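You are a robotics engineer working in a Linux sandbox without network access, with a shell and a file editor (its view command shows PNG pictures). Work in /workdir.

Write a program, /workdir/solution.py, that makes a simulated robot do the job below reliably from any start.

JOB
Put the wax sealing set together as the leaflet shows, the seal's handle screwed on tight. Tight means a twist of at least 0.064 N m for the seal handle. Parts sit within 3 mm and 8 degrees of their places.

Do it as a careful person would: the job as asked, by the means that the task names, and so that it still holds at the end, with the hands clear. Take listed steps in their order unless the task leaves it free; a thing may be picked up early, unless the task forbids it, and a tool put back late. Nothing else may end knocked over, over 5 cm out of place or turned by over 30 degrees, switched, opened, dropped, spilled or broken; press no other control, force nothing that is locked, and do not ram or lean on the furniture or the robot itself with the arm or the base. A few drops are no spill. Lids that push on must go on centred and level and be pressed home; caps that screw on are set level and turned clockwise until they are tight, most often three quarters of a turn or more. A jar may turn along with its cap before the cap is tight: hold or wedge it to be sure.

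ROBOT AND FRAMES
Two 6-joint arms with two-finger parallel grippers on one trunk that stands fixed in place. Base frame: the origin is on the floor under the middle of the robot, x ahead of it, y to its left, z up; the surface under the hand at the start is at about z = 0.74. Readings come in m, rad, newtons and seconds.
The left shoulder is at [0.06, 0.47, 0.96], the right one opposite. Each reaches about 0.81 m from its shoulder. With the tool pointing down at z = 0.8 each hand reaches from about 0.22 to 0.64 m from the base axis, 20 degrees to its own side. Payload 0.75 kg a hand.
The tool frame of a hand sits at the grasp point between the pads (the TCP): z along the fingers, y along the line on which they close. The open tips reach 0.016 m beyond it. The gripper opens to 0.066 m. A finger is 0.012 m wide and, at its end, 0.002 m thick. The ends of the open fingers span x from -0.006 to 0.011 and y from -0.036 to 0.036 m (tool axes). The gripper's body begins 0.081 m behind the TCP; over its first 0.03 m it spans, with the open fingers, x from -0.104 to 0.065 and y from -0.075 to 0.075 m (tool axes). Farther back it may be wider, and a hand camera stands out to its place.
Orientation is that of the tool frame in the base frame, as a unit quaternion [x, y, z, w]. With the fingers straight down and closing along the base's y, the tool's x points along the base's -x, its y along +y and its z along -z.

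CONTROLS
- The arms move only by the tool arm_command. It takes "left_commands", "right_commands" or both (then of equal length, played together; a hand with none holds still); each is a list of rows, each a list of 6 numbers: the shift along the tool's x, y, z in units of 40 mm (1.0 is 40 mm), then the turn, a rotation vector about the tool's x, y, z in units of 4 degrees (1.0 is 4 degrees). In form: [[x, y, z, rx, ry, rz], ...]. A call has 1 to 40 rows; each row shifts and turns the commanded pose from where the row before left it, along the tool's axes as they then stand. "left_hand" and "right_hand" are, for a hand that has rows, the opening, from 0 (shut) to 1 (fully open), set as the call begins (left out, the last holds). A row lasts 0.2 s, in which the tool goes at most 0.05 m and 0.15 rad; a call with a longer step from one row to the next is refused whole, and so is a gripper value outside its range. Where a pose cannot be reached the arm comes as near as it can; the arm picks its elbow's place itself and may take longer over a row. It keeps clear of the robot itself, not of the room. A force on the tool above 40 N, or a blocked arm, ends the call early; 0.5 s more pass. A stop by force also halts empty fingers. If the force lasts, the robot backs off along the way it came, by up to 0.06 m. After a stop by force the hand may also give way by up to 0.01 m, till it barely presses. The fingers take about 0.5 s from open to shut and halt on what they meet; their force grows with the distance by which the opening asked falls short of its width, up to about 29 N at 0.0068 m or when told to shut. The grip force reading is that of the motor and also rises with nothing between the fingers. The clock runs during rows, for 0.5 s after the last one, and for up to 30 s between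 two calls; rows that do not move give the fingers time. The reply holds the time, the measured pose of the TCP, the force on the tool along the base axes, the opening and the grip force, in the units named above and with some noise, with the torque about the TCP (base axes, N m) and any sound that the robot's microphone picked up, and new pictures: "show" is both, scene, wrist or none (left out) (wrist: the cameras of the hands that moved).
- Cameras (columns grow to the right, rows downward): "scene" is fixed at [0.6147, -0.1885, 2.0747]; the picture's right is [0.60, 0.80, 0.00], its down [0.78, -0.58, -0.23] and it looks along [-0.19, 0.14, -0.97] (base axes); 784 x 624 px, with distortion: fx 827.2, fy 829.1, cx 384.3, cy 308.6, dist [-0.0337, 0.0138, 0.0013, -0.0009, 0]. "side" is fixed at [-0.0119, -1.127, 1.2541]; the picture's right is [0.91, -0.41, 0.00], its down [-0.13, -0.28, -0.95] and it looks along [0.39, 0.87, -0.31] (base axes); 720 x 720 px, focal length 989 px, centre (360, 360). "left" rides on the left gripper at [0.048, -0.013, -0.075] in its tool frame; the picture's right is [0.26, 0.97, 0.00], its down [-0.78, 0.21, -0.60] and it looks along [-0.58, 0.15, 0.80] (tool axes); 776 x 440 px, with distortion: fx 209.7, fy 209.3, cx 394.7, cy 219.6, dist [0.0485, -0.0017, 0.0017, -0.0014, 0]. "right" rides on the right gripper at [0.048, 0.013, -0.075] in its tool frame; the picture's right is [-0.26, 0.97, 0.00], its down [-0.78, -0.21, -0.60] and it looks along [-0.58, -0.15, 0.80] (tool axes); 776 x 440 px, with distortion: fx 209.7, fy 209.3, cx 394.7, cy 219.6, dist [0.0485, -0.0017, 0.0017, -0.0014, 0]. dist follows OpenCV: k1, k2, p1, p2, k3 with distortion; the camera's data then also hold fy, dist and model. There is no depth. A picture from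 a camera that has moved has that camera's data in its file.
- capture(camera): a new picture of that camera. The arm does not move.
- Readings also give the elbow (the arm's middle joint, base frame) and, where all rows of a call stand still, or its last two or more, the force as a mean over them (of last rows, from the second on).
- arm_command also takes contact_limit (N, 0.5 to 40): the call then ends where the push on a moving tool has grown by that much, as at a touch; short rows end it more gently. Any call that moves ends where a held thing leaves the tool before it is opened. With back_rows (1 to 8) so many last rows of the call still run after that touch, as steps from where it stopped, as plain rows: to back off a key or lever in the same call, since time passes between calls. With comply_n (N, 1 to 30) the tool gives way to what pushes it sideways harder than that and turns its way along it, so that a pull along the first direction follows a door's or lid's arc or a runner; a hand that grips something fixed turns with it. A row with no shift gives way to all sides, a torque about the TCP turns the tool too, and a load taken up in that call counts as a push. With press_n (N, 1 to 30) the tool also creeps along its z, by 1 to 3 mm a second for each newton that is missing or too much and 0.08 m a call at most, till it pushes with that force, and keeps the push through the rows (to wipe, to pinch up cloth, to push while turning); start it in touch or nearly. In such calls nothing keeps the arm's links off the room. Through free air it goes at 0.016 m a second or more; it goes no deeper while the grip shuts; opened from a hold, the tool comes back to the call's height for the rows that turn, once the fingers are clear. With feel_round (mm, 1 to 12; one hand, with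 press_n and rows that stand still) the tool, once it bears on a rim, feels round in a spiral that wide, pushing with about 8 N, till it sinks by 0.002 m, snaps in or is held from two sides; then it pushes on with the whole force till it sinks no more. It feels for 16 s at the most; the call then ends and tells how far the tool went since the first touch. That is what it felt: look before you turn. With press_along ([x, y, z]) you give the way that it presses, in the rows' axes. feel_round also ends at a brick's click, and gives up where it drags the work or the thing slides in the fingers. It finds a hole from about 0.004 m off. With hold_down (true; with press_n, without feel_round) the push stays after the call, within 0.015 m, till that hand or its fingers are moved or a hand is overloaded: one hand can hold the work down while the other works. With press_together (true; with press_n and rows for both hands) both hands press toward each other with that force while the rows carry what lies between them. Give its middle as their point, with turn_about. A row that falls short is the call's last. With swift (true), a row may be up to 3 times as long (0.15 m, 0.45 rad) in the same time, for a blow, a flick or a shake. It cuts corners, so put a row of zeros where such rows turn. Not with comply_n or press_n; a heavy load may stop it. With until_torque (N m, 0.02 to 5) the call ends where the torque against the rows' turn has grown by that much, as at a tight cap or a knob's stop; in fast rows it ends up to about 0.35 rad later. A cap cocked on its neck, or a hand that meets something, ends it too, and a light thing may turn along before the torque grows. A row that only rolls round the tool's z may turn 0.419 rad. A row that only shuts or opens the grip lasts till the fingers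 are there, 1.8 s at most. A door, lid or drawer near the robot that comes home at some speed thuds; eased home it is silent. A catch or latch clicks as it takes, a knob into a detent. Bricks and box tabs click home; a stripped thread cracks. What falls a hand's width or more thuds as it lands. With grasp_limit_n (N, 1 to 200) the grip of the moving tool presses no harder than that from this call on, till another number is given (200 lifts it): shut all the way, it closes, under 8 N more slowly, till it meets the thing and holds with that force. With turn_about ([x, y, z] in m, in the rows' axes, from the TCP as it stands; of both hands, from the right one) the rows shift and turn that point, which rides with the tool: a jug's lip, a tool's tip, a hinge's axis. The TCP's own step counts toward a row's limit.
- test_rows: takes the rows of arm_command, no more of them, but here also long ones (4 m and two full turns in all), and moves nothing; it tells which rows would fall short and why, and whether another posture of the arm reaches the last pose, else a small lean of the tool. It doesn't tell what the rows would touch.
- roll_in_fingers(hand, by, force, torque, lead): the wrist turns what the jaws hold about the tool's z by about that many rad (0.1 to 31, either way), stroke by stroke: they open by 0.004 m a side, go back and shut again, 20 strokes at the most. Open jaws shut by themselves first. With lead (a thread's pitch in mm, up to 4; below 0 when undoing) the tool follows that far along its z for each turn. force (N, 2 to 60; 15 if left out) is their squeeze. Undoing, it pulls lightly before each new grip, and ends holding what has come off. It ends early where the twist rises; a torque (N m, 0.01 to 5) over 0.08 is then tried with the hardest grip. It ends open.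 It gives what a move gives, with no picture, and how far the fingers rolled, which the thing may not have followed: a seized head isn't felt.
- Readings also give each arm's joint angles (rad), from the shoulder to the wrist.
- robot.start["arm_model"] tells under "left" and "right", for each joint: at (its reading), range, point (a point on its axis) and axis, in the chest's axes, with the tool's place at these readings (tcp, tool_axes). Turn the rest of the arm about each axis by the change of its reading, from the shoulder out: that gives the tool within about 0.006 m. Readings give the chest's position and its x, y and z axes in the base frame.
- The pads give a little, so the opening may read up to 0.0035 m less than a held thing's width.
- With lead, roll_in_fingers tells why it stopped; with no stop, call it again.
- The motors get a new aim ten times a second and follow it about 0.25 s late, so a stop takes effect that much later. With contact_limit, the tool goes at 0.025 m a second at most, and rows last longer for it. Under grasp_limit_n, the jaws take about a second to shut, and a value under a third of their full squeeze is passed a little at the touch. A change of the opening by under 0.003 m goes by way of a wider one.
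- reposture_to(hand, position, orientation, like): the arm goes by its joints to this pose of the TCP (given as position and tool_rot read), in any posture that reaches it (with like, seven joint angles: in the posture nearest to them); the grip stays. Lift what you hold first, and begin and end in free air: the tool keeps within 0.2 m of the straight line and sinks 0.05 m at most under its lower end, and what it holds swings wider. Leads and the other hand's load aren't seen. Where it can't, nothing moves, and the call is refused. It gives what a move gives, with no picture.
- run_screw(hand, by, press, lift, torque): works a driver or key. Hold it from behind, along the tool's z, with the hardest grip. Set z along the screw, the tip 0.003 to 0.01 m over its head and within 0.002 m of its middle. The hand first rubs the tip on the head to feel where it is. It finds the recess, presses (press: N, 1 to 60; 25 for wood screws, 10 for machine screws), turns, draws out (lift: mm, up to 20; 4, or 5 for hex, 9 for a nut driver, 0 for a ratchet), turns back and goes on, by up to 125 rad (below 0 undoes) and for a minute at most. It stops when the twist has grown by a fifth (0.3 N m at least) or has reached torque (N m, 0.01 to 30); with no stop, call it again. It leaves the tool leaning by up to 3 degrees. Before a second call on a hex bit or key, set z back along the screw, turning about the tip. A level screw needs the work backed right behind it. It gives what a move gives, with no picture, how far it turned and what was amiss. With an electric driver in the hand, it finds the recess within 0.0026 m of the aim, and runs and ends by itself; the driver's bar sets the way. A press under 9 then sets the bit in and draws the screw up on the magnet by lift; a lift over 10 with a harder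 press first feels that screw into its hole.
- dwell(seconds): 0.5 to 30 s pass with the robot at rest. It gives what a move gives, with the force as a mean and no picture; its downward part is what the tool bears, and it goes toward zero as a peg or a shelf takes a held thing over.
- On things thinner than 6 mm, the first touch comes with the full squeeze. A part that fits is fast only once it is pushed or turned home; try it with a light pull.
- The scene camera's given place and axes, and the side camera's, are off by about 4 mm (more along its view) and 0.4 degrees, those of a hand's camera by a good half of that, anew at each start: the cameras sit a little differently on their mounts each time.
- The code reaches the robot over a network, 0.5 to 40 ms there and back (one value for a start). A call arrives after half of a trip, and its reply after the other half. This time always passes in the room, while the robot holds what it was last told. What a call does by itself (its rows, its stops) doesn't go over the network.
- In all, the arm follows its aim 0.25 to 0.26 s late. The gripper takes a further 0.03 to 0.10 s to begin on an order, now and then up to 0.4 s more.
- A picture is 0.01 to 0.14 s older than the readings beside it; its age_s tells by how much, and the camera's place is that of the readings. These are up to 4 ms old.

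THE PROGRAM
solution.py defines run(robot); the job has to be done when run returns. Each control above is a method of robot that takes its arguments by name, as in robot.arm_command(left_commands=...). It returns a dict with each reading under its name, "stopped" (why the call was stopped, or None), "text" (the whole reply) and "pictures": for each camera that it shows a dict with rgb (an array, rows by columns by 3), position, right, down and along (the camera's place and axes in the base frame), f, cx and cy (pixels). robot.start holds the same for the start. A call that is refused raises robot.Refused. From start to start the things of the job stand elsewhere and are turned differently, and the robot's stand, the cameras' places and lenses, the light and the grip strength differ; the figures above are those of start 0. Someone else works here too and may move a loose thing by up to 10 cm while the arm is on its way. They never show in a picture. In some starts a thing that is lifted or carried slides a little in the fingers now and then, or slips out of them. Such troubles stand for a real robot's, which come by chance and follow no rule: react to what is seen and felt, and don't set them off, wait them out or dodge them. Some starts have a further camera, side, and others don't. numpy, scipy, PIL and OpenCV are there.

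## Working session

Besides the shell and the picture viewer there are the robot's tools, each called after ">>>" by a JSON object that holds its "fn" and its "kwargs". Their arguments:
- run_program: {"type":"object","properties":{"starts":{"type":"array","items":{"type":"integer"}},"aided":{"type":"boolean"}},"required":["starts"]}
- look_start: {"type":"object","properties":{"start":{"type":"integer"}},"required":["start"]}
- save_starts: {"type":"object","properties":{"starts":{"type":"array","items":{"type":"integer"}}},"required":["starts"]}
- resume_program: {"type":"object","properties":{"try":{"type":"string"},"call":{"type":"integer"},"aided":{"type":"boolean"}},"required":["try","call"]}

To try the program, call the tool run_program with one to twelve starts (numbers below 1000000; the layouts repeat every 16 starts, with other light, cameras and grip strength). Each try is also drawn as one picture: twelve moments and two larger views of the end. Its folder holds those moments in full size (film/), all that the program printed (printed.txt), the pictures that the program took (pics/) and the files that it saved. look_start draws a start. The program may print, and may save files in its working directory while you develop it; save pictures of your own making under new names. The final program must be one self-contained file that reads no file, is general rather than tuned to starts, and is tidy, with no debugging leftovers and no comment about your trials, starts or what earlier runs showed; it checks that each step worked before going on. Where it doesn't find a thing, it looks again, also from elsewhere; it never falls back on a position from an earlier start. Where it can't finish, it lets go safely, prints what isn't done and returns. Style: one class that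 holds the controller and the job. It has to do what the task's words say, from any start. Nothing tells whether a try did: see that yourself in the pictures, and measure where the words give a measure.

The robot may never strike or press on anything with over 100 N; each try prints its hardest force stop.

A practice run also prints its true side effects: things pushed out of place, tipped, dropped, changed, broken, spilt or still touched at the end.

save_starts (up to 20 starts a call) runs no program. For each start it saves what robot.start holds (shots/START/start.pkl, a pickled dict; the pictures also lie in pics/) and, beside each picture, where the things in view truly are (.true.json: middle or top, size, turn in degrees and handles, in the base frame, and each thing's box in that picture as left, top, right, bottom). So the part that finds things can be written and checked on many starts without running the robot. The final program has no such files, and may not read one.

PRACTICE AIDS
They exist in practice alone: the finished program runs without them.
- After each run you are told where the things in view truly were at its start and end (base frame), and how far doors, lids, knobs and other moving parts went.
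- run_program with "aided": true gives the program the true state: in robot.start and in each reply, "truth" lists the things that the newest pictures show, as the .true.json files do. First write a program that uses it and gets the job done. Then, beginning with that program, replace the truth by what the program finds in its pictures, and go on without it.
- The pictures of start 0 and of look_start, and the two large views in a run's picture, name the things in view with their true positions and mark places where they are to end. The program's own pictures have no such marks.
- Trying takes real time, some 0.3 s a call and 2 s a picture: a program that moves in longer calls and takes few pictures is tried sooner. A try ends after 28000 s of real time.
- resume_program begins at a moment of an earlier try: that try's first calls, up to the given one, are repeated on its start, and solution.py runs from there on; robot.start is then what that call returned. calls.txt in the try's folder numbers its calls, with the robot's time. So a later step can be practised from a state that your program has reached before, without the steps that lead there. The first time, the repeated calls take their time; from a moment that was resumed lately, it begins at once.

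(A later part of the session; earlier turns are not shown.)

```bash
cd /workdir && cat src/a_geo.py src/a_scene.py
```

```text
"""Puts the wax sealing set together: tealight, pillars, ring, spoon, seal head, seal handle.

The program keeps one belief (an extended Kalman filter) about the arms' joint errors, the cameras'
mounts and the pose of every part. Each picture corrects it by matching the parts' edges, and every
grasp and every placing is steered by that belief and checked in a new picture.
"""
from itertools import product
from types import SimpleNamespace

import cv2
import numpy as np
from scipy.optimize import linprog
from scipy.spatial import cKDTree
from scipy.spatial.transform import Rotation

MM, DEG = 1e-3, np.pi / 180
UP = np.array([0.0, 0.0, 1.0])
TABLE, LEAFLET_LEAN = 0.74, 26 * DEG


# ------------------------------------------------------------------ rigid motions

def rot(vector):
    return cv2.Rodrigues(np.array(vector, float))[0]


def rotvec(matrix):
    return Rotation.from_matrix(matrix).as_rotvec()


def pose(position=(0, 0, 0), axes=None):
    T = np.eye(4)
    T[:3, 3] = position
    if axes is not None:
        T[:3, :3] = axes
    return T


def flat(x, y, z, yaw=0.0):
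    return pose((x, y, z), rot((0, 0, yaw)))


def inv(T):
    return pose(-T[:3, :3].T @ T[:3, 3], T[:3, :3].T)


def apply(T, points):
    return np.asarray(points, float) @ T[:3, :3].T + T[:3, 3]


def nudge(T, step):
    """T shifted by step[:3] and turned about its own origin by step[3:], both in the outer axes."""
    return pose(T[:3, 3] + step[:3], rot(step[3:]) @ T[:3, :3])


def gap(A, B):
    """The step that nudges A to B."""
    return np.r_[B[:3, 3] - A[:3, 3], rotvec(B[:3, :3] @ A[:3, :3].T)]


def raised(T, height):
    return pose(T[:3, 3] + height * UP, T[:3, :3])


def yaw_of(T):
    return np.arctan2(T[1, 0], T[0, 0])


def tilt_of(T):
    return np.arccos(np.clip(T[..., 2, 2], -1, 1))


def wrap(angle, period=2 * np.pi):
    return (angle + period / 2) % period - period / 2


def norm(v):
    return np.linalg.norm(v, axis=-1)


def unit(v):
    return v / np.maximum(norm(v), 1e-12)[..., None]


def heading(angle):
    return np.stack([np.cos(angle), np.sin(angle), np.zeros_like(angle, float)], -1)


def circle(radius, height, count=8):
    return radius * heading((np.arange(count) + 0.5) * 2 * np.pi / count) + height * UP


def lever(point):
    """Turns a small motion given at the origin into the same motion given at point."""
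    A = np.eye(6)
    A[:3, 3:] = np.cross(point, np.eye(3))
    return A


def spread(shift, turn):
    """Variances of a pose from its doubt in mm and degrees (one number or three for each)."""
    return np.diag(np.r_[np.ones(3) * shift * MM, np.ones(3) * turn * DEG] ** 2)


# ------------------------------------------------------------------ solids and their edges

def edge_rows(points, tangents, one, other, sharp):
    """Edge samples as rows of point, tangent, the normals of the two faces, and whether they form a crease."""
    return np.stack(np.broadcast_arrays(points, tangents, one, other, np.full(3, float(sharp))), 1)


def lathe(profile, at=(0, 0, 0), axes=None, hole=False, bands=(), unseen=()):
    """A solid of revolution, or a round hole, from (radius, height) pairs in mm, bottom first."""
    r, z = np.array(profile, float).T * MM
    frame = pose(np.array(at) * MM, axes)
    back = inv(frame)
    walls = unit(np.c_[np.diff(z), -np.diff(r)]) * (-1 if hole else 1)
    faces = np.vstack([[0, 1 if hole else -1], walls, [0, 1]])
    rims = [np.zeros((0, 5, 3))]
    for i in set(range(len(r))) - set(unseen):
        out = heading(np.linspace(0, 2 * np.pi, max(16, int(2 * np.pi * r[i] / MM)), endpoint=False))
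        one, other = ((m[0] * out + m[1] * UP) @ frame[:3, :3].T for m in faces[i:i + 2])
        rims.append(edge_rows(apply(frame, r[i] * out + z[i] * UP), np.cross(UP, out) @ frame[:3, :3].T,
                              one, other, faces[i] @ faces[i + 1] < 0.75 or i in bands))
    heights = np.zeros(0) if hole else np.arange(z[0] + MM / 2, z[-1], MM)
    radii, slopes = np.interp(heights, z, r), walls[np.searchsorted(z, heights) - 1]

    def depth(points):
        p = apply(back, points)
        side = np.interp(p[..., 2], z, r) - np.hypot(p[..., 0], p[..., 1])
        return np.minimum(np.minimum(side, z[-1] - p[..., 2] + hole), p[..., 2] - z[0])

    def flanks(eye):
        eye = apply(back, eye)
        cosine = (radii - slopes[:, 1] / slopes[:, 0] * (eye[2] - heights)) / (np.hypot(*eye[:2]) + 1e-9)
        stride = max(1, int(0.6 * norm(eye) / (np.hypot(*eye[:2]) + MM)))
        for side in (-1, 1):
            out = heading(np.arctan2(eye[1], eye[0]) + side * np.arccos(np.clip(cosine, -1, 1)))
            rows = np.stack([radii[:, None] * out + heights[:, None] * UP - back[:3, 3],
                             slopes[:, :1] * UP - slopes[:, 1:] * out, out], 1)
            yield rows[np.abs(cosine) < 0.97][::stride] @ frame[:3, :3].T

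    sides = [apply(frame, circle(radius, height)) for radius, height in zip(radii[4::7], heights[4::7])]
    return SimpleNamespace(hole=hole, depth=depth, rims=np.concatenate(rims), flanks=flanks, sides=sides)


def slab(size, at=(0, 0, 0), radius=0.0, hole=False):
    """A box, or a pocket, with its upright edges rounded; sizes in mm, at is the middle of its base."""
    half, height, at, radius = np.array(size[:2]) / 2 * MM, size[2] * MM, np.array(at) * MM, radius * MM
    arc = np.linspace(0, np.pi / 2, 7) if radius else [0.0]
    corners = np.array([at + np.r_[(half - radius) * sign, 0] + radius * heading(a + k * np.pi / 2)
                        for k, sign in enumerate([(1, 1), (-1, 1), (-1, -1), (1, -1)]) for a in arc])
    sides = np.roll(corners, -1, 0) - corners
    walls = unit(np.cross(sides, UP)) * (-1 if hole else 1)

    def line(start, along, one, other, sharp=True):
        count = max(1, round(norm(along) / MM))
        return edge_rows(start + (np.arange(count)[:, None] + 0.5) / count * along, unit(along), one, other, sharp)

    rims = [line(c, s, w, UP if hole else -UP) for c, s, w in zip(corners, sides, walls)]
    rims += [line(c + height * UP, s, w, UP) for c, s, w in zip(corners, sides, walls)]
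    if not hole:
        rims += [line(c, height * UP, walls[i], walls[i - 1], not radius) for i, c in enumerate(corners)]

    def depth(points):
        p = points - at
        x, y = (np.abs(p[..., k]) - half[k] + radius for k in (0, 1))
        side = radius - np.hypot(np.maximum(x, 0), np.maximum(y, 0)) - np.minimum(np.maximum(x, y), 0)
        return np.minimum(np.minimum(side, height - p[..., 2] + hole), p[..., 2])

    return SimpleNamespace(hole=hole, depth=depth, rims=np.concatenate(rims), flanks=lambda eye: (), sides=[])


def shape(*pieces):
    """Solids less holes, with the box round them all and points on their skin."""
    rims = np.concatenate([piece.rims for piece in pieces])
    body = SimpleNamespace(pieces=pieces, rims=rims, low=rims[:, 0].min(0) - MM, high=rims[:, 0].max(0) + MM)
    top = np.array(list(product(*(np.arange(body.low[k], body.high[k], 5 * MM) for k in (0, 1)), [body.high[2] - MM])))
    sides = [points for piece in pieces for points in piece.sides]
    body.skin = np.concatenate([rims[::4, 0], top[depth_in(body, top) > -0.5 * MM], *sides])
    return body


def depth_in(body, points):
    """About how far the points lie inside a shape; below 0 outside."""
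    depth = np.max([piece.depth(points) for piece in body.pieces if not piece.hole], 0)
    for piece in body.pieces:
        if piece.hole:
            depth = np.minimum(depth, -piece.depth(points))
    return depth


def hidden_by(body, points, eye):
    """Which points a shape hides from eye (all in the shape's frame)."""
    ray = unit(eye - points) + 1e-9
    a, b = (body.low - points) / ray, (body.high - points) / ray
    near = np.maximum(np.minimum(a, b).max(1), 0.3 * MM)
    far = np.minimum(np.maximum(a, b).min(1), norm(eye - points))
    hidden = far > near
    if hidden.any():
        t = near[hidden, None] + (far - near)[hidden, None] * np.linspace(0, 1, 20) ** 1.5
        hidden[hidden] = (depth_in(body, points[hidden, None] + t[..., None] * ray[hidden, None]) > 0.12 * MM).any(1)
    return hidden


# ------------------------------------------------------------------ the arms

SIDES, OTHER = {"left": 1, "right": -1}, {"left": "right", "right": "left"}
# The links (m) and the joints' ranges (rad), from the shoulder out.
UPPER_ARM, FOREARM, HAND = np.array([0.05955, 0, 0.3]), 0.3, 0.1997
LOW, HIGH = np.array([-2.9, -1.75, 0.55, -2.9, 0.2, -2.9]), np.array([2.9, 1.18, 3.0, 2.9, 2.1, 2.9])
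STRETCHED = LOW[2] - 0.05
# How the soft joints stay behind their aim (rad; the stiffness in N m / rad).
SAG, FRICTION = np.array([0, -16, 7, 0, -7, 0]) * 1e-3, np.array([1.5, 19, 2.5, 1, 1.5, 1.5]) * 1e-3
STIFFNESS, MOST_LAG = np.array([43, 265, 227, 20, 70, 10]), np.array([35, 60, 90, 35, 70, 35]) * 1e-3
# The hand in the tool's frame: fingertip, camera, sections of a finger, boxes round the body, edges in view.
JAW, TIP = 0.066, np.array([2.8, 0, 16.5]) * MM
MOUNTS = {"left": pose(np.array([47.7, -12.6, -75.2]) * MM, rot(np.array([-31.15, -23.96, 72.42]) * DEG)),
          "right": pose(np.array([47.7, 12.6, -75.2]) * MM, rot(np.array([-25.65, -33.38, 100.8]) * DEG))}
FINGER = np.array([[(7.7, 0, 16.6), (7.7, 2.6, 16.5), (-2, 2.6, 16.5), (-2, 0, 16.6)],
                   [(17.6, 4.5, -32), (17.6, 23, -32), (-19.5, 23, -32), (-19.5, 4.8, -32)],
                   [(23, 5, -42), (24, 28, -42), (-23, 28, -42), (-23, 5.8, -42)],
                   [(24, 6, -72), (24, 34, -72), (-30, 34, -60), (-30, 7, -60)]]) * MM
HOUSING = np.array([list(product(x, y, z)) for x, y, z in [
    ((-30, 30), (-75, 75), (-130, -72)), ((30, 65), (-36, 36), (-120, -72)), ((-112, -30), (-32, 32), (-145, -81))]]) * MM
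FINGER_EDGES = np.array([[(7.95, 3.2, 15), (13.6, 14.8, -12.6)], [(-3, 0.33, 13.9), (-21.7, 5.4, -38.3)]]) * MM


def shoulder(hand):
    return np.array([0.06, 0.47 * SIDES[hand], 0.96])


def forward(hand, q):
    """The tool's pose at these joint angles, a point on each joint's axis, and the axes."""
    roll, pitch = -SIDES[hand] * UP, np.array([0.0, 1.0, 0.0])
    links = (0 * UP, UPPER_ARM, FOREARM * UP, 0 * UP, 0 * UP, HAND * UP)
    R, p, points, axes = np.eye(3), shoulder(hand), [], []
    for axis, angle, link in zip((roll, pitch, pitch, roll, pitch, roll), q, links):
        points.append(p)
        axes.append(R @ axis)
        R = R @ rot(axis * angle)
        p = p + R @ link
    return pose(p, R), np.array(points), np.array(axes)


def jacobian(hand, q, point):
    """How the tool moves at a point (base frame) with each joint."""
    _, points, axes = forward(hand, q)
    return np.c_[np.cross(axes, point - points), axes].T


def backward(hand, T):
    """The joint angles for poses of the tool, elbow up; the arm is stretched where it falls short."""
    x, y, z = np.moveaxis(T[..., :3, 3] - HAND * T[..., :3, 2] - shoulder(hand), -1, 0)
    upper, crank = norm(UPPER_ARM), np.arctan2(UPPER_ARM[0], UPPER_ARM[2])
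    bend = np.arccos(np.clip((x * x + y * y + z * z - upper ** 2 - FOREARM ** 2) / (2 * upper * FOREARM), -1, 1))
    swing = np.arctan2(y, x)
    lift = np.arctan2(np.hypot(x, y), z) - np.arctan2(FOREARM * np.sin(bend), upper + FOREARM * np.cos(bend))
    out, sine, cosine = heading(swing), np.sin(lift + bend)[..., None], np.cos(lift + bend)[..., None]
    M = np.stack([cosine * out - sine * UP, np.cross(UP, out), sine * out + cosine * UP], -2) @ T[..., :3, :3]
    s = -SIDES[hand]
    return np.stack([s * swing, lift - crank, bend + crank, s * np.arctan2(M[..., 1, 2], M[..., 0, 2]),
                     tilt_of(M), s * np.arctan2(M[..., 2, 1], -M[..., 2, 0])], -1)


def bearing(hand, point):
    """The azimuth of a point as seen from a shoulder."""
    return np.arctan2(*(point - shoulder(hand))[1::-1])


def pointing(tip, azimuth, lean):
    """The tool's pose with the fingertips at tip, leaning toward azimuth, closing along a level line."""
    R = rot((0, 0, azimuth)) @ rot((0, np.pi - lean, 0))
    return pose(np.asarray(tip) - R @ TIP, R)


def both_fingers(points, width):
    """Points of one finger, given from its inner face, on both fingers at this opening."""
    return np.array([(points + [0, width / 2, 0]) * [1, side, 1] for side in (1, -1)])


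def depth_in_hand(points, width):
    """About how far points (tool frame) lie inside the hand; below 0 outside."""
    x, y, z = points[:, 0], np.abs(points[:, 1]) - width / 2, points[:, 2]
    front, back, inner, outer = (np.interp(-z, -FINGER[:, 0, 2], FINGER[:, corner, axis])
                                 for corner, axis in ((0, 0), (2, 0), (0, 1), (1, 1)))
    depths = [np.min([front - x, x - back, y - inner, 0.9 * (outer - y), FINGER[0, 0, 2] - z], 0)]
    return np.max(depths + [np.minimum(points - box[0], box[-1] - points).min(1) for box in HOUSING], 0)


# ------------------------------------------------------------------ the parts

# Places on the board, and the holes round the stove's middle (mm).
STOVE, POCKET = np.array([-36, 0, 0]), np.array([54, 0, 0])
HOLES = 31 * heading(np.array([90, 210, 330]) * DEG)
RACK_HOLES = np.array([pose((x * MM, 0, 4.7 * MM)) for x in (-69, -23, 23, 69)])
PILLARS = ("pillar 1", "pillar 2", "pillar 3")
RODS = (*PILLARS, "handle")
SHAPES = {
    "board": shape(slab((170, 92, 14), radius=10.3), lathe([(19.6, 11.3), (19.6, 14)], STOVE, hole=True),
                   slab((25, 25, 3.6), POCKET + 10.4 * UP, hole=True),
                   *(lathe([(4, 6), (4, 14)], STOVE + at, hole=True, unseen=[0]) for at in HOLES)),
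    "rack": shape(slab((180, 50, 11.7))),
    "tealight": shape(lathe([(18.7, 0), (18.7, 15)])),
    **dict.fromkeys(PILLARS, shape(lathe([(2.9, 0), (3.9, 1.8), (3.9, 7)], unseen=[2]), lathe([(6, 7), (6, 49)]),
                                   lathe([(3.9, 49), (3.9, 54.2), (2.9, 56)], unseen=[0]))),
    "ring": shape(lathe([(42, 0), (42, 9.7)]), lathe([(17, 0), (17, 9.7)], hole=True),
                  *(lathe([(4.4, 0), (4.4, 9.7)], at, hole=True) for at in HOLES)),
    "spoon": shape(lathe([(20.9, -1.8), (20.9, 0)]), lathe([(10, -14), (16, -1.8)], unseen=[1]),
                   lathe([(14.8, -1), (14.8, 0)], hole=True, unseen=[0]), slab((24.5, 5.7, 1.8), (32.9, 0, -1.8)),
                   lathe([(3.5, 0), (5.7, 7), (5.7, 55.3)], (44.9, 0, 0.3), rot((0, 88 * DEG, 0)))),
    "head": shape(slab((23.8, 23.8, 12)), lathe([(2, 12), (2, 20.6)], unseen=[0])),
    "handle": shape(lathe([(7, 0), (7, 13.3), (6.3, 23.5), (11.6, 41.2), (11.85, 56.7), (8.9, 63.8)], bands=[1])),
}


def grips(pinch, width, azimuths=range(0, 360, 15), aside=(0,), rolls=(0,), above=0.0, cost=0.0):
    """Ways to take a part (mm, degrees), each as the tool's pose on it, the part's width there and a cost.

    pinch: where the fingertips take it; azimuths, aside, rolls: how the hand may face, stand off and roll
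    about the part's x axis; above: how far over the tips the fingers bear on it.
    """
    ways = []
    for off, azimuth, lean, roll in product(aside, np.array(azimuths) * DEG, np.arange(0, 71, 5) * DEG, rolls):
< truncated lines 325-408 >
    cv2.fillConvexPoly(view.masked, hull, 1)
    cv2.polylines(view.masked, [hull], True, 1, 2 * margin + 1)


def outline(view, body, T, others=()):
    """The edges that the view shows of a shape at T (camera frame), as rows of point, tangent, outward."""
    eye = inv(T)[:3, 3]
    stride = max(1, round(2.4 * norm(eye - (body.low + body.high) / 2) / view.focal[0] / MM))
    rims = body.rims[::stride]
    one, other = (((eye - rims[:, 0]) * rims[:, k]).sum(1) > 0 for k in (2, 3))
    border = one != other
    edge = border | (one & other & (rims[:, 4, 0] > 0))
    rows = np.stack([rims[:, 0], rims[:, 1], (rims[:, 2] + rims[:, 3]) * border[:, None]], 1)[edge]
    rows = np.concatenate([rows] + [f[::stride] for piece in body.pieces for f in piece.flanks(eye)])
    seen = apply(T, rows[:, 0])
    rows = rows[(seen[:, 2] > 0.02) & shows(view, project(view, seen))]
    for blocker, U in [(body, T), *others]:
        back = inv(U)
        rows = rows[~hidden_by(blocker, apply(back @ T, rows[:, 0]), back[:3, 3])]
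    if len(rows) < 2:
        return rows
    pixels, normals = edge_pixels(view, T, rows)
    a, b = cKDTree(pixels).query_pairs(3.2, output_type="ndarray").T
    aside = np.abs(((pixels[a] - pixels[b]) * normals[a]).sum(1))
    behind = np.abs(((rows[a, 0] - rows[b, 0]) * unit(eye - rows[a, 0])).sum(1))
    twins = (np.abs((normals[a] * normals[b]).sum(1)) > 0.9) & ((aside > 0.6) | (behind > 2 * stride * MM))
    blurred = np.r_[a[twins], b[twins]]
    return np.delete(rows, blurred[norm(rows[blurred, 2]) == 0], 0)


def edge_pixels(view, T, rows):
    """Where edge rows fall in the picture, and their normals there, pointing out of the shape."""
    pixels, ahead, out = (project(view, apply(T, rows[:, 0] + step * 1e-4)) for step in (0, rows[:, 1], rows[:, 2]))
    normals = unit(ahead - pixels)[:, ::-1] * [1, -1]
    return pixels, normals * np.where(((out - pixels) * normals).sum(1) < 0, -1, 1)[:, None]


def find_edges(view, pixels, normals, reach):
    """For each pixel the offset of the likeliest edge along its normal, and that edge's strength."""
    offsets = np.arange(-reach - 1, reach + 1.01, 0.5)
    profile = 0
    for side in (-0.7, 0.7):
        at = (pixels + side * normals[:, ::-1] * [1, -1])[:, None] + normals[:, None] * offsets[:, None]
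        profile = profile + cv2.remap(view.tones, at.astype(np.float32), None, cv2.INTER_CUBIC,
                                      borderMode=cv2.BORDER_REPLICATE) / 2
    scale = 2 * np.sqrt(np.maximum(profile.mean(1, keepdims=True), 0) + 8)
    strength = norm((profile[:, 2:] - profile[:, :-2]) / scale)
    middle = strength[:, 1:-1]
    peak = (middle >= strength[:, :-2]) & (middle > strength[:, 2:])
    best = (peak * np.sqrt(middle) * np.exp(-0.5 * (offsets[2:-2] / (0.6 * reach)) ** 2)).argmax(1)
    index = np.arange(len(pixels))
    a, b, c = (strength[index, best + k] for k in range(3))
    between = np.clip(0.25 * (c - a) / np.maximum(2 * b - a - c, 1e-6), -0.25, 0.25)
    return offsets[best + 2] + between, b * peak[index, best]


def edge_maps(view, blur):
    """How much each pixel looks like an edge, as a vector at twice the angle of the edge's normal."""
    if not view.maps:
        roots = np.sqrt(view.tones + 8)
        dx, dy = cv2.Sobel(roots, -1, 1, 0, scale=1 / 8), cv2.Sobel(roots, -1, 0, 1, scale=1 / 8)
        xx, xy, yy = (cv2.transform(a * b, np.ones((1, 3))) for a, b in ((dx, dx), (dx, dy), (dy, dy)))
        strength = np.sqrt(xx + yy) + 1e-6
        gain = strength / (strength + 0.35) / (cv2.magnitude(xx - yy, 2 * xy) + 1e-6)
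        gain *= np.minimum(strength / cv2.dilate(strength, np.ones((3, 3))), 1) ** 2 * (view.masked == 0)
        view.maps[0] = np.dstack([(xx - yy) * gain, 2 * xy * gain])
    if blur not in view.maps:
        view.maps[blur] = cv2.GaussianBlur(view.maps[0], (0, 0), blur) * (1 + blur)
    return view.maps[blur]


def edge_scores(view, poses, rows, blur):
    """How well the edge rows fit the picture at each of many poses (camera frame)."""
    turn, shift = poses[:, :3, :3].transpose(0, 2, 1), poses[:, None, :3, 3]
    pixels = project(view, rows[:, 0] @ turn + shift)
    x, y = np.moveaxis(unit(project(view, (rows[:, 0] + 1e-4 * rows[:, 1]) @ turn + shift) - pixels), -1, 0)
    found = cv2.remap(edge_maps(view, blur), pixels.astype(np.float32), None, cv2.INTER_LINEAR)
    return np.maximum(found[..., 0] * (y * y - x * x) - found[..., 1] * 2 * x * y, -0.05).mean(1)


def nudged_poses(T, steps):
    poses = np.tile(T, (len(steps), 1, 1))
    poses[:, :3, :3] = Rotation.from_rotvec(steps[:, 3:]).as_matrix() @ T[:3, :3]
    poses[:, :3, 3] += steps[:, :3]
    return poses


def search_edges(view, T, rows, doubt, pixels, rng):
    """The step from T, drawn by its doubt (that many pixels wide), at which the edge rows fit best."""
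    rows = rows[::max(1, len(rows) // 70)]
    root = np.linalg.cholesky(doubt)
    best, width, count = np.zeros((1, 6)), 1.2, int(np.clip(250 * pixels, 400, 3000))
    while True:
        draws = np.r_[best, best[rng.integers(len(best), size=count)] + width * rng.normal(size=(count, 6))]
        blur = int(np.clip(round(width * pixels / 3), 1, 3))
        scores = edge_scores(view, nudged_poses(T, draws @ root.T), rows, blur) - 0.002 * (draws ** 2).sum(1)
        best = draws[np.argsort(-scores)[:12]]
        if width * pixels < 1.0:
            return root @ best[0]
        width, count = width * 0.45, max(400, count * 2 // 3)


def pixel_slopes(view, T, rows, normals):
    """How far each edge row moves along its normal in the picture for a step of T."""
    points = apply(T, rows[:, 0])
    slopes = np.column_stack([((project(view, points + step) - project(view, points)) * normals).sum(1) / 1e-5
                              for step in np.eye(3) * 1e-5])
    return np.c_[slopes, np.cross(points - T[:3, 3], slopes)]


def fit_edges(view, T, rows, doubt, step):
    """Refines the step from T; gives it, the picture's information on it, and the share of edges found."""
    prior = np.zeros((7, 7))
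    prior[:6, :6], prior[6, 6] = np.linalg.inv(doubt), 1 / 0.25 ** 2
    guess, border = np.r_[step, 0.0], norm(rows[:, 2]) > 0
    for reach in (3, 2, 1.5):
        U = nudge(T, guess[:6])
        pixels, normals = edge_pixels(view, U, rows)
        slopes = np.c_[pixel_slopes(view, U, rows, normals), border]
        offsets, strength = find_edges(view, pixels, normals, reach)
        wanted = offsets + slopes[:, :6] @ guess[:6]
        trust = np.clip(strength / 0.25 - 0.6, 0, 1) / (0.3 ** 2 * max(2, len(rows) / 40))
        for _ in range(3):
            misses = wanted - slopes @ guess
            weights = trust / (1 + (misses / (reach / 3)) ** 2) ** 2
            information = slopes.T @ (slopes * weights[:, None])
            guess = np.linalg.solve(information + prior, slopes.T @ (weights * wanted))
    swell = information[:6, 6]
    return (guess[:6], information[:6, :6] - np.outer(swell, swell) / (information[6, 6] + prior[6, 6]),
            np.mean((np.abs(misses) < 0.8) & (strength > 0.25)))


def locate(view, T, rows, doubt, rng):
    """Finds edge rows near the pose T (camera frame): the pose, the information on it, the share of edges."""
    doubt = doubt + spread(0.1, 0.1)
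    slopes = pixel_slopes(view, T, rows, edge_pixels(view, T, rows)[1])
    pixels = np.sqrt(np.mean((slopes @ doubt * slopes).sum(1)))
    step = search_edges(view, T, rows, doubt, pixels, rng) if pixels > 0.9 else np.zeros(6)
    step, information, share = fit_edges(view, T, rows, doubt, step)
    return SimpleNamespace(pose=nudge(T, step), information=information, share=share)


# ------------------------------------------------------------------ the table from above

# The picture from above: a pixel's size, its far left corner on the table, its columns and rows.
GRAIN, CORNER, EXTENT = 1.5 * MM, np.array([0.78, 0.48]), (640, 380)
DARK_WOOD, LIGHT_WOOD = [(0.22, -0.13, -0.5, 0.1, 0.09, 0.35)], [(0.19, -0.28, 0.08, 0.09, 0.1, 0.25)]
WHITE = [(0.01, -0.03, 0.4, 0.08, 0.12, 0.17)]
RED = [(0.5, -0.1, -0.55, 0.15, 0.15, 0.4), (0.85, -0.08, -1.1, 0.25, 0.15, 0.45)]
BRASS = [(0.25, -1.0, -0.1, 0.15, 0.3, 0.55), (0.08, -0.35, 0.1, 0.07, 0.15, 0.45), *WHITE]
BARE = [(0, 0, -0.15, 0.06, 0.06, 0.4)]


def looks(tint, patches, period, *rests, gaps=()):
    """How a thing shows from above: its colour at these points, after what turn it looks the same, how it lies.

    A tint lists log(red / green), log(blue / green) and log(green) against the table, then their tolerances.
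    A rest is a height and a pitch (mm, degrees). Gaps are points at which it has another colour.
    """
    poses = [pose((0, 0, z * MM), rot((0, pitch * DEG, 0))) for z, pitch in rests]
    return SimpleNamespace(tint=np.array(tint), patches=np.array(patches) * MM, gaps=np.reshape(gaps, (-1, 3)) * MM,
                           period=period * DEG, rests=poses)


LOOKS = {
    "board": looks(DARK_WOOD, list(product((15, 30, 75), (-35, -22, 22, 35), [14])), 360, (0, 0),
                   gaps=STOVE + circle(10, 12)),
    "rack": looks(LIGHT_WOOD, list(product((-84, -46, 0, 46, 84), (-18, 18), [11.7])), 180, (0, 0)),
    "ring": looks(DARK_WOOD, circle(23, 9.7), 120, (0, 0), gaps=HOLES + 8 * UP),
    "spoon": looks(RED, circle(6, -5), 360, (15, 6.6)),
    "tealight": looks(WHITE, circle(11, 15), 0, (0, 0)),
    "handle": looks(RED, circle(5, 52), 0, (0, 0), (7, 83.5)),
    "head": looks(BRASS, circle(8, 7), 90, (0, 0), (11.9, 90), (16.9, 139)),
    **dict.fromkeys(PILLARS, looks(BRASS, list(product([0], (-3.7, 0, 3.7), range(12, 45, 8))), 0, (6, 90), (0, 0))),
}


def on_table(column, row):
    return np.stack(np.broadcast_arrays(CORNER[0] - GRAIN * row, CORNER[1] - GRAIN * column, TABLE), -1)


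def lifted(points, eye, height):
    """Where the rays from eye to these points pass that high over the table."""
    return eye + (points - eye) * (1 - height / (eye[2] - TABLE))


def overhead(view, T):
    """The view of a camera at T, redrawn as if it looked straight down, with its colours against the table's."""
    points = on_table(*np.meshgrid(*map(np.arange, EXTENT)))
    source = project(view, apply(inv(T), points)).astype(np.float32)
    cy, cx = (CORNER - T[:2, 3]) / GRAIN
    top = make_view(dict(rgb=cv2.remap(view.rgb, source, None, cv2.INTER_CUBIC), position=T[:3, 3], cx=cx, cy=cy,
                         right=(0, -1, 0), down=(-1, 0, 0), along=(0, 0, -1), f=(T[2, 3] - TABLE) / GRAIN))
    top.masked[~shows(view, source)] = 1
    colours = np.log(top.tones + 8) @ np.array([[1, 0, 0], [-1, -1, 1], [0, 1, 0]], np.float32)
    middle = (np.abs(points[..., :2] - (0.47, 0)) < (0.12, 0.3)).all(-1) & (top.masked == 0)
    top.colours = colours - np.median(colours[middle], 0)
    return top


def tinted(colours, tint):
    """How well colours fit a tint, from 0 to 1."""
    return np.max([np.exp(-0.5 * (((colours - t[:3]) / t[3:]) ** 2).sum(-1)) for t in np.array(tint, np.float32)], 0)


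def likely_places(top, name, rest, farthest):
    """The poses on the table, up to so far ahead, at which a thing resting that way best fits the view from above."""
    look, eye, body = LOOKS[name], top.given[:3, 3], SHAPES[name]
    period = look.period if tilt_of(rest) < 0.5 else 2 * np.pi
    anchor = apply(rest, look.patches.mean(0))
    centred = pose(anchor * [-1, -1, 0]) @ rest
    reach = norm(apply(centred, body.skin)[:, :2]).max()
    half = int(reach / GRAIN / (1 - 0.07 / (eye[2] - TABLE))) + 16
    layers = [np.maximum(edge_maps(top, 1) @ np.float32(way[:2]), -0.05) for way in circle(1, 0, 12)]
    colour = tinted(top.colours, look.tint)
    layers = np.pad(layers + [0.4 * colour, -0.2 * cv2.blur(colour, (3, 3))], ((0, 0), (half, half), (half, half)))
    unmasked = SimpleNamespace(**{**vars(top), "masked": 0 * top.masked})
    best, yaws = np.zeros((2, *EXTENT[::-1]), np.float32)
    for yaw in np.linspace(0, period, int(period * reach / (3 * GRAIN)) + 1, endpoint=False):
        T = inv(top.given) @ flat(*np.clip(eye[:2], (0.4, -0.1), (0.5, 0.1)), TABLE, yaw) @ centred
        rows = outline(unmasked, body, T)
        pixels, normals = edge_pixels(top, T, rows[::len(rows) // 150 + 1])
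        ways = np.floor(np.arctan2(*normals.T[::-1]) / np.pi * 12).astype(int) % 12
        patches, gaps = (project(top, apply(T, points)) for points in (look.patches, look.gaps))
        score = np.zeros_like(best)
        for at, kinds in ((pixels, ways), (patches, [12] * len(patches)), (gaps, [13] * len(gaps))):
            at = np.clip(np.rint(at - project(top, apply(T, look.patches.mean(0)))).astype(int) + half, 0, 2 * half)
            for k, (x, y) in zip(kinds, at):
                cv2.scaleAdd(layers[k, y:y + EXTENT[1], x:x + EXTENT[0]], 1 / len(at), score, score)
        yaws[score > best], best = yaw, np.maximum(best, score)
    best[:int((CORNER[0] - farthest) / GRAIN)] = 0
    peaks = np.argwhere((best == cv2.dilate(best, np.ones((15, 15)))) & (best > 0.3))
    for row, column in peaks[np.argsort(-best[tuple(peaks.T)])[:15]]:
        yield flat(*lifted(on_table(column, row), eye, anchor[2])[:2], TABLE, yaws[row, column]) @ centred


def standing_places(view, back, name, centre, farthest):
    """The poses near centre at which a tall round thing, standing on the table, best fits a view (back: its frame)."""
    steps = np.arange(-0.12, 0.12, MM)
    points = np.r_[centre[:2], TABLE] + np.stack(np.broadcast_arrays(steps[:, None], steps, 0), -1).reshape(-1, 3)
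    facing = np.arctan2(*(points - inv(back)[:3, 3]).T[1::-1])
    poses = nudged_poses(pose(), np.c_[points, facing[:, None] * UP])
    plain = shows(view, project(view, apply(back, points + 0.03 * UP))) & (points[:, 0] < farthest)
    rows = outline(view, SHAPES[name], back @ poses[np.argmin(norm(points[:, :2] - centre[:2]) + ~plain)])
    if len(rows) >= 12:
        scores = [edge_scores(view, back @ some, rows[::len(rows) // 60 + 1], 1) for some in np.array_split(poses, 4)]
        scores = (plain * np.concatenate(scores)).reshape(len(steps), -1)
        peaks = np.flatnonzero((scores == cv2.dilate(scores, np.ones((7, 7)))) & (scores > 0.1))
        yield from poses[peaks[np.argsort(-scores.flat[peaks])[:20]]]


def leaflet_foot(top, board):
    """How far ahead the leaflet stands: the first long edge across the table behind the board."""
    far, y = apply(board, SHAPES["board"].skin)[:, 0].max(), np.linspace(-0.17, 0.17, 110)
    feet, slants = np.arange(far + 0.008, far + 0.16, GRAIN), np.linspace(-0.1, 0.1, 21)
    x = feet[:, None, None] + slants[:, None] * y
    pixels = np.stack(np.broadcast_arrays(CORNER[1] - board[1, 3] - y, CORNER[0] - x), -1) / GRAIN
    pixels = pixels.reshape(-1, len(y), 2).astype(np.float32)
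    level = -cv2.remap(edge_maps(top, 1)[..., 0], pixels, None, cv2.INTER_LINEAR)
    lines = level.mean(1).reshape(x.shape[:2]).max(1)
    return feet[np.argmax(lines > max(0.2, 0.5 * lines.max()))]
```

```bash
cd /workdir && sed -n 320,412p src/a_geo.py; cat src/b_belief.py
```

```text
    pinch: where the fingertips take it; azimuths, aside, rolls: how the hand may face, stand off and roll
    about the part's x axis; above: how far over the tips the fingers bear on it.
    """
    ways = []
    for off, azimuth, lean, roll in product(aside, np.array(azimuths) * DEG, np.arange(0, 71, 5) * DEG, rolls):
        tip = pinch + rot((0, 0, azimuth)) @ (above * np.tan(lean), off, 2 * np.sin(2 * lean))
        ways.append((pose(axes=rot((roll * DEG, 0, 0))) @ pointing(tip * MM, azimuth, lean), width * MM, cost))
    return ways


def side_grips(heights, width, rolls=(-15, 0, 15)):
    """Ways to take a part that lies with its x axis down: at these heights, at any slant, the hand either way round."""
    return [(flat(0, 0, height * MM, roll * DEG) @ pointing((2.5 * MM, 0, 0), 0, slant * DEG) @ pose(TIP)
             @ flat(0, 0, 0, turn) @ pose(-TIP), width * MM, 1.0)
            for height, roll, slant, turn in product(heights, rolls, range(20, 161, 5), (0, np.pi))]


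def labellings(name, T):
    """The turns that leave a part at T as it is and suit its grips: a fallen rod gets its x axis down."""
    if name not in RODS or tilt_of(T) < 45 * DEG:
        return [pose()]
    roll = flat(0, 0, 0, np.arctan2(-T[2, 1], -T[2, 0]))
    return [roll, roll @ pose(56 * MM * UP, rot((np.pi, 0, 0)))][:1 + (name in PILLARS)]


def part(seat, turns, entry, ways, mark=0.0, short=0.0):
    """How a part is handled (mm, degrees).

    seat: its place on the board; turns: by how much it may be turned there; entry: how far over its seat
    it first meets the work; ways: its grips; mark: the point on its x axis by which it is steered; short: how
    far over its seat the lowering aims, so as not to press on the work.
    """
    seats = [flat(*np.array(seat[:3], float) * MM, (seat[3] + turn) * DEG) for turn in range(0, 360, turns)]
    grasps, widths, costs = map(np.array, zip(*ways))
    return SimpleNamespace(seats=np.array(seats), turns=turns * DEG, entry=entry * MM, short=short * MM,
                           mark=np.array([mark * MM, 0, 0]), grasps=grasps, widths=widths, costs=costs)


PARTS = {
    "tealight": part((-36, 0, 11.3, 0), 15, 2.7, grips((0, 0, 8), 37.5)),
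    **{name: part((*(STOVE + at)[:2], 7, 0), 15, 7, grips((0, 0, 30), 12) + side_grips((28, 39), 12))
       for name, at in zip(PILLARS, HOLES)},
    "ring": part((-36, 0, 56, 0), 120, 7, grips((0, 0, 4), 25, aside=(-29.5, 29.5), above=4)),
    "spoon": part((-36, 0, 67.5, -35), 360, 12, grips((62, 0, -2), 11.4, (0, 180), rolls=range(-30, 31, 10)), 30, 1.5),
    "head": part((54, 0, 10.4, 0), 90, 3.6, grips((0, 0, 7.5), 24, (0, 90, 180, 270)) + side_grips([7.5], 24, [0])
                 + grips((0, 0, 14.5), 4, cost=0.8)),
    "handle": part((54, 0, 27.3, 0), 15, 3.7, grips((0, 0, 43), 23.5) + side_grips([47], 23.5)),
}
# How the spoon leans, seen from its seat, if it tips off the ring; what a part fits onto; what hides a part.
TIPPED_SPOON = pose(np.array([43, 0, 16]) * MM, rot((0, 53 * DEG, 0)))
UNDER = {"ring": PILLARS, "handle": ("head",)}
COVER = {**dict.fromkeys(("tealight", *PILLARS), "ring"), "head": "handle"}
RING_HOLES = np.concatenate([piece.rims[len(piece.rims) // 2:] for piece in SHAPES["ring"].pieces[2:]])
# Where the handle is gripped to turn it, the middle of the pads, and the handle's height when screwed home.
KNOB, PAD, HANDLE_HOME = np.array([0, 0, 52]) * MM, np.array([0, 0, 8]) * MM, 23.4 * MM


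# ------------------------------------------------------------------ pictures

def make_view(picture):
    """A picture with its lens, the place given for it, and an empty mask of what hides the room."""
    u, _, v = np.linalg.svd(np.column_stack([picture["right"], picture["down"], picture["along"]]))
    rgb = np.asarray(picture["rgb"])
    return SimpleNamespace(
        rgb=rgb, size=np.array(rgb.shape[1::-1]), given=pose(picture["position"], u @ v),
        focal=np.array([picture["f"], picture.get("fy", picture["f"])]),
        centre=np.array([picture["cx"], picture["cy"]]), dist=np.array(picture.get("dist", np.zeros(5)), float),
        tones=cv2.GaussianBlur(rgb.astype(np.float32), (0, 0), 0.6), masked=np.zeros(rgb.shape[:2], np.uint8),
        maps={})


def project(view, points):
    """Pixels of points given in the camera's frame."""
    z = np.maximum(points[..., 2], 1e-3)
    x, y = np.clip(points[..., 0] / z, -3, 3), np.clip(points[..., 1] / z, -3, 3)
    k1, k2, p1, p2, k3 = view.dist
    r = x * x + y * y
    gain = 1 + r * (k1 + r * (k2 + r * k3))
    return np.stack([x * gain + 2 * p1 * x * y + p2 * (r + 2 * x * x),
                     y * gain + 2 * p2 * x * y + p1 * (r + 2 * y * y)], -1) * view.focal + view.centre


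def shows(view, pixels):
    index = np.clip(np.rint(pixels), 0, view.size - 1).astype(int)
    return ((pixels > 3) & (pixels < view.size - 4)).all(-1) & (view.masked[index[..., 1], index[..., 0]] == 0)


def mask_hull(view, points, margin):
    hull = cv2.convexHull(np.rint(project(view, points.reshape(-1, 3))).astype(np.int32))
    cv2.fillConvexPoly(view.masked, hull, 1)
    cv2.polylines(view.masked, [hull], True, 1, 2 * margin + 1)




# ------------------------------------------------------------------ the controller and the job

# The belief has six numbers for each of these.
BLOCKS = [hand + suffix for hand in SIDES for suffix in (" joints", "", " camera")] + ["scene", *SHAPES]
SLOT = {name: slice(6 * i, 6 * i + 6) for i, name in enumerate(BLOCKS)}
# Doubts of a pose: of any fit, of a thing at rest, and after what may befall a part or a hand.
FIT_DOUBT, NO_DOUBT, RESTING = spread(0.1, 0.1), spread(0, 0), spread((2, 2, 0.1), (0.05, 0.05, 3))
SHIFTED, SLID = spread((4, 4, 0.3), (0.3, 0.3, 6)), spread((2.5, 0.3, 2.5), (1, 7, 1))
JOLTED, SWAYED = spread(3, 5), spread(3, 0.5)
# Shares of a thing's edges that a picture shows; a faint thing shows only so many of them at best.
ABSENT, FOUND, PLAIN, FAINT = 0.42, 0.55, 0.75, {"tealight": 0.8}
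# Room kept on the way, the fingers' play before a grasp and after it, and their opening between strokes (m).
CLEARANCE, PLAY, RELEASE, STROKE_OPENING = 0.016, 0.019, 0.014, 0.04
# Costs in planning: of a joint near its end, and of a pillar stood up on the bare table.
AWKWARD, WOBBLY = 20.0, 2.0
# The twist that counts as firm, twice what the job asks, and the wrist's own share of the reading (N m).
FIRM_TWIST, ROLL_FRICTION = 0.14, 0.03
# How hard the hand bears down on the seal while it turns the handle (N).
PRESS = 6.0


class Assembler:
    """The controller and the job. A step that fails raises RuntimeError, and is tried again.

    The belief is a tree: local holds each thing's pose in the frame of its parent (a hand, the board, the rack,
    or None for the base), offset the errors of the joints' readings, and cov the doubt about them all.
    aim is what the joints are told, and lag and friction how far they stay behind it.
    """

    def __init__(self, robot):
        self.robot, self.reply = robot, robot.start
        self.rng = np.random.default_rng(0)
        self.local, self.parent = {}, {}
        self.cov = np.zeros((6 * len(BLOCKS),) * 2)
        self.offset = {hand: np.zeros(6) for hand in SIDES}
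        self.joints = {hand: self.read_joints(hand) for hand in SIDES}
        self.aim = {hand: self.joints[hand].copy() for hand in SIDES}
        self.lag = {hand: SAG.copy() for hand in SIDES}
        self.friction = {hand: FRICTION.copy() for hand in SIDES}
        self.way = {hand: np.zeros(6) for hand in SIDES}
        for hand in SIDES:
            self.suppose(hand, None, pose(), spread(1, 0.2))
            self.suppose(hand + " camera", hand, MOUNTS[hand], spread(2.3, 0.2))
            self.loosen(hand + " joints", np.diag(np.repeat([1.2, 2.8], 3) * DEG) ** 2)
        self.suppose("scene", None, make_view(robot.start["pictures"]["scene"]).given, spread((4, 4, 7), 0.4))
        self.calibrated, self.aligned = set(), set()
        self.lost, self.doubted, self.missed, self.left_at = set(SHAPES), set(), [], {}
        self.fumbles, self.turned, self.tight = 0, 0.0, False
        self.clutter, self.ground, self.leaflet = np.zeros((0, 3)), np.zeros((0, 3)), 0.59

    # -------------------------------------------------------------- the belief

    def suppose(self, name, parent, T, doubt):
        """Forgets what was known of a thing and takes it to be at T in its parent's frame."""
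        self.local[name], self.parent[name] = T, parent
        self.cov[SLOT[name]] = self.cov[:, SLOT[name]] = 0
        self.loosen(name, doubt)

    def loosen(self, name, doubt):
        self.cov[SLOT[name], SLOT[name]] += doubt

    def frame(self, name):
        """A thing's pose in the base frame, and how it moves (at the base's origin) with the belief."""
        J = np.zeros((6, len(self.cov)))
        if name is None:
            return pose(), J
        if name in SIDES:
            q = self.joints[name] + self.offset[name]
            outer, J[:, SLOT[name + " joints"]] = forward(name, q)[0], jacobian(name, q, np.zeros(3))
        else:
            outer, J = self.frame(self.parent[name])
        T = outer @ self.local[name]
        J[:, SLOT[name]] = lever(-T[:3, 3]) @ np.kron(np.eye(2), outer[:3, :3])
        return T, J

    def where(self, name):
        return self.frame(name)[0]

    def relative(self, name, other):
        """A thing's pose in another's frame, and how a step of it there follows from the belief."""
        (T, J), (U, K) = self.frame(name), self.frame(other)
        return inv(U) @ T, np.kron(np.eye(2), U[:3, :3].T) @ lever(T[:3, 3]) @ (J - K)

    def attach(self, name, parent):
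        """From now on the thing moves with this parent."""
        change = np.eye(len(self.cov))
        self.local[name], change[SLOT[name]] = self.relative(name, parent)
        self.parent[name], self.cov = parent, change @ self.cov @ change.T

    def relabel(self, name, turn):
        """Gives a part other axes, by a turn that leaves its shape as it is."""
        T, change = self.local[name], np.eye(len(self.cov))
        change[SLOT[name], SLOT[name]] = lever(T[:3, :3] @ turn[:3, 3])
        self.local[name], self.cov = T @ turn, change @ self.cov @ change.T

    def correct(self, name, other, found, information):
        """Takes in that a thing is at the pose found in another's frame, with that information."""
        total = np.zeros(len(self.cov))
        for _ in range(3):
            T, J = self.relative(name, other)
            gain = self.cov @ J.T
            doubt = J @ gain + FIT_DOUBT
            change = gain @ np.linalg.solve(doubt, gap(T, found) + J @ total) - total
            total += change
            for hand in SIDES:
                self.offset[hand] += change[SLOT[hand + " joints"]]
            for thing in self.local:
                self.local[thing] = nudge(self.local[thing], change[SLOT[thing]])
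        self.cov -= gain @ np.linalg.solve(np.eye(6) + information @ doubt, information) @ gain.T
        self.cov = (self.cov + self.cov.T) / 2

    def read_joints(self, hand):
        return backward(hand, pose(self.reply[hand + "_position"],
                                   Rotation.from_quat(self.reply[hand + "_tool_rot"]).as_matrix()))

    def width(self, hand):
        return self.reply[hand + "_grip_width"]

    def note_joints(self, hand, q):
        """The arm has gone to these readings; the farther it went, the less is known of its errors."""
        change = np.abs(q - self.joints[hand])
        self.joints[hand] = q
        self.loosen(hand + " joints", np.diag(np.minimum(change, 0.6)) * (0.15 * DEG) ** 2)
        kept = np.exp(-change @ [2, 2, 1, 0.5, 0.5, 0.3])
        self.cov[SLOT[hand]] *= kept
        self.cov[:, SLOT[hand]] *= kept
        self.local[hand] = nudge(pose(), kept * gap(pose(), self.local[hand]))
        self.loosen(hand, (1 - kept ** 2) * spread(1, 0.2) + spread(0.1, 0.02))

    # -------------------------------------------------------------- seeing

    def parts(self):
        return [name for name in SHAPES if name in self.local]

    def edges_of(self, view, name, T=None):
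        """The edge rows that the view should show of a thing, where it is believed to be or at T."""
        back = inv(self.where(view.camera))
        others = [(SHAPES[other], back @ self.where(other)) for other in self.parts() if other != name]
        return outline(view, SHAPES[name], back @ (self.where(name) if T is None else T), others)

    def measure(self, view, name, rows, extra=NO_DOUBT):
        """Fits a thing's edge rows to the picture, within the belief's doubt and an extra one (its or the hand's)."""
        T, J = self.relative(name, view.camera)
        loose = self.parent[view.camera] if extra is SWAYED else name
        fit = locate(view, T, rows, J @ self.cov @ J.T + J[:, SLOT[loose]] @ extra @ J[:, SLOT[loose]].T, self.rng)
        fit.loose, fit.extra, fit.share = loose, extra, fit.share / FAINT.get(name, 1)
        return fit

    def accept(self, view, name, fit):
        self.loosen(fit.loose, fit.extra)
        self.correct(name, view.camera, fit.pose, fit.information)

    def turn_ring(self, view):
        """Only its three small holes tell how the ring is turned, so all turns are tried."""
        T, turns = self.relative("ring", view.camera)[0], np.arange(-60, 60) * DEG
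        scores = edge_scores(view, np.array([T @ flat(0, 0, 0, turn) for turn in turns]), RING_HOLES, 1)
        if scores.max() > 1.15 * scores[np.abs(turns) < 2.5 * DEG].max() + 0.01:
            self.local["ring"] = self.local["ring"] @ flat(0, 0, 0, turns[scores.argmax()])

    def turn_head(self, view):
        """Only its stud tells which way the head faces if it lies on its side, so both ways are tried."""
        T, flip = self.where("head"), pose(12 * MM * UP, rot((np.pi, 0, 0)))

        def score(U):
            rows = self.edges_of(view, "head", U)
            stud = rows[rows[:, 0, 2] > 12.5 * MM]
            return edge_scores(view, (inv(self.where(view.camera)) @ U)[None], stud, 1)[0] if len(stud) > 3 else 0.15

        if self.parent["head"] is None and abs(T[2, 2]) < 0.3 and score(T @ flip) > score(T) + 0.05:
            self.relabel("head", flip)

    def take_in(self, view, needed=()):
        """Matches every part that the view shows enough of, the plainest first; gives those found.

        A needed part that fits poorly is sought more widely. A part on the board that does not show is doubted.
        """
        counts = {name: len(self.edges_of(view, name)) for name in self.parts()}
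        found = []
        for name in sorted(counts, key=counts.get, reverse=True):
            if counts[name] < 20 or len(rows := self.edges_of(view, name)) < 20:
                continue
            fit = self.measure(view, name, rows)
            moved, upset = SLID if self.parent[name] in SIDES else SHIFTED, JOLTED if name in PARTS else SWAYED
            searches = [(NO_DOUBT, PLAIN, FOUND), (moved, 0.9, 0.6), (upset, 0.7, 0.7), (5 * moved, 0.7, PLAIN)]
            for extra, below, least in searches:
                if name in needed and fit.share < below:
                    wider = self.measure(view, name, rows, extra)
                    fit = wider if wider.share > max(fit.share + max(0.08, 12 / len(rows)), least) else fit
            if fit.share >= (FOUND if name in needed else PLAIN):
                self.accept(view, name, fit)
                if name == "ring" and name in needed:
                    self.turn_ring(view)
                if name == "head" and name in needed:
                    self.turn_head(view)
                self.doubted.discard(name)
                found.append(name)
            elif fit.share < ABSENT and len(rows) > 50 and self.parent[name] == "board":
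                self.doubted.add(name)
        return found

    def find_fingers(self, view, hand):
        """Finds how the camera sits on the hand from the fingers' edges."""
        ends = both_fingers(FINGER_EDGES, self.width(hand)).reshape(-1, 2, 3)
        rows = np.array([(a + t * (b - a), unit(b - a), 0 * a) for a, b in ends for t in np.linspace(0, 1, 20)])
        fit = self.measure(view, hand, rows)
        if fit.share >= PLAIN:
            self.accept(view, hand, fit)
            self.calibrated.add(hand)

    def capture(self, camera):
        """A new view, taken at rest: the scene camera's with the arms masked, or a hand's with its fingers masked."""
        self.take_reply(self.robot.dwell(seconds=0.5))
        view = make_view(self.robot.capture(camera=camera)["pictures"][camera])
        view.camera = camera + " camera" * (camera in SIDES)
        if camera in SIDES:
            self.note_joints(camera, backward(camera, view.given @ inv(MOUNTS[camera])))
            if camera not in self.calibrated:
                self.find_fingers(view, camera)
            for finger in apply(inv(self.local[view.camera]), both_fingers(FINGER, self.width(camera))):
                for k in range(len(finger) - 1):
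                    mask_hull(view, finger[k:k + 2], 3)
        for hand in SIDES if camera == "scene" else ():
            back, joints = inv(self.where(camera)), forward(hand, self.joints[hand])[1]
            for box in [*HOUSING, *both_fingers(FINGER, self.width(hand))]:
                mask_hull(view, apply(back @ self.where(hand), box), 7)
            for link in (joints[1:3], joints[2:4], np.array([joints[4], apply(self.where(hand), -0.13 * UP)])):
                mask_hull(view, apply(back, link), 42)
        return view

    def look(self, hand, *needed, wanted=()):
        """Takes a picture with a hand's camera into the belief; it has to show the needed parts."""
        if name := self.held(hand):
            if not self.holds(hand, name):
                raise RuntimeError(f"the {name} has slipped from the fingers")
            self.loosen(name, spread(0.15, 0.3))
        found = self.take_in(self.capture(hand), {*needed, *wanted})
        if missing := set(needed) - set(found):
            raise self.loss("not where it should be", *missing)
        return found

    def loss(self, trouble, *names):
        """Counts these things as lost, notes where they were missed, and gives the error to raise."""
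        self.lost.update(names)
        self.missed += [(name, apply(self.where(name), LOOKS[name].patches.mean(0))[:2]) for name in names]
        return RuntimeError(f"{trouble}: {', '.join(sorted(names))}")
```

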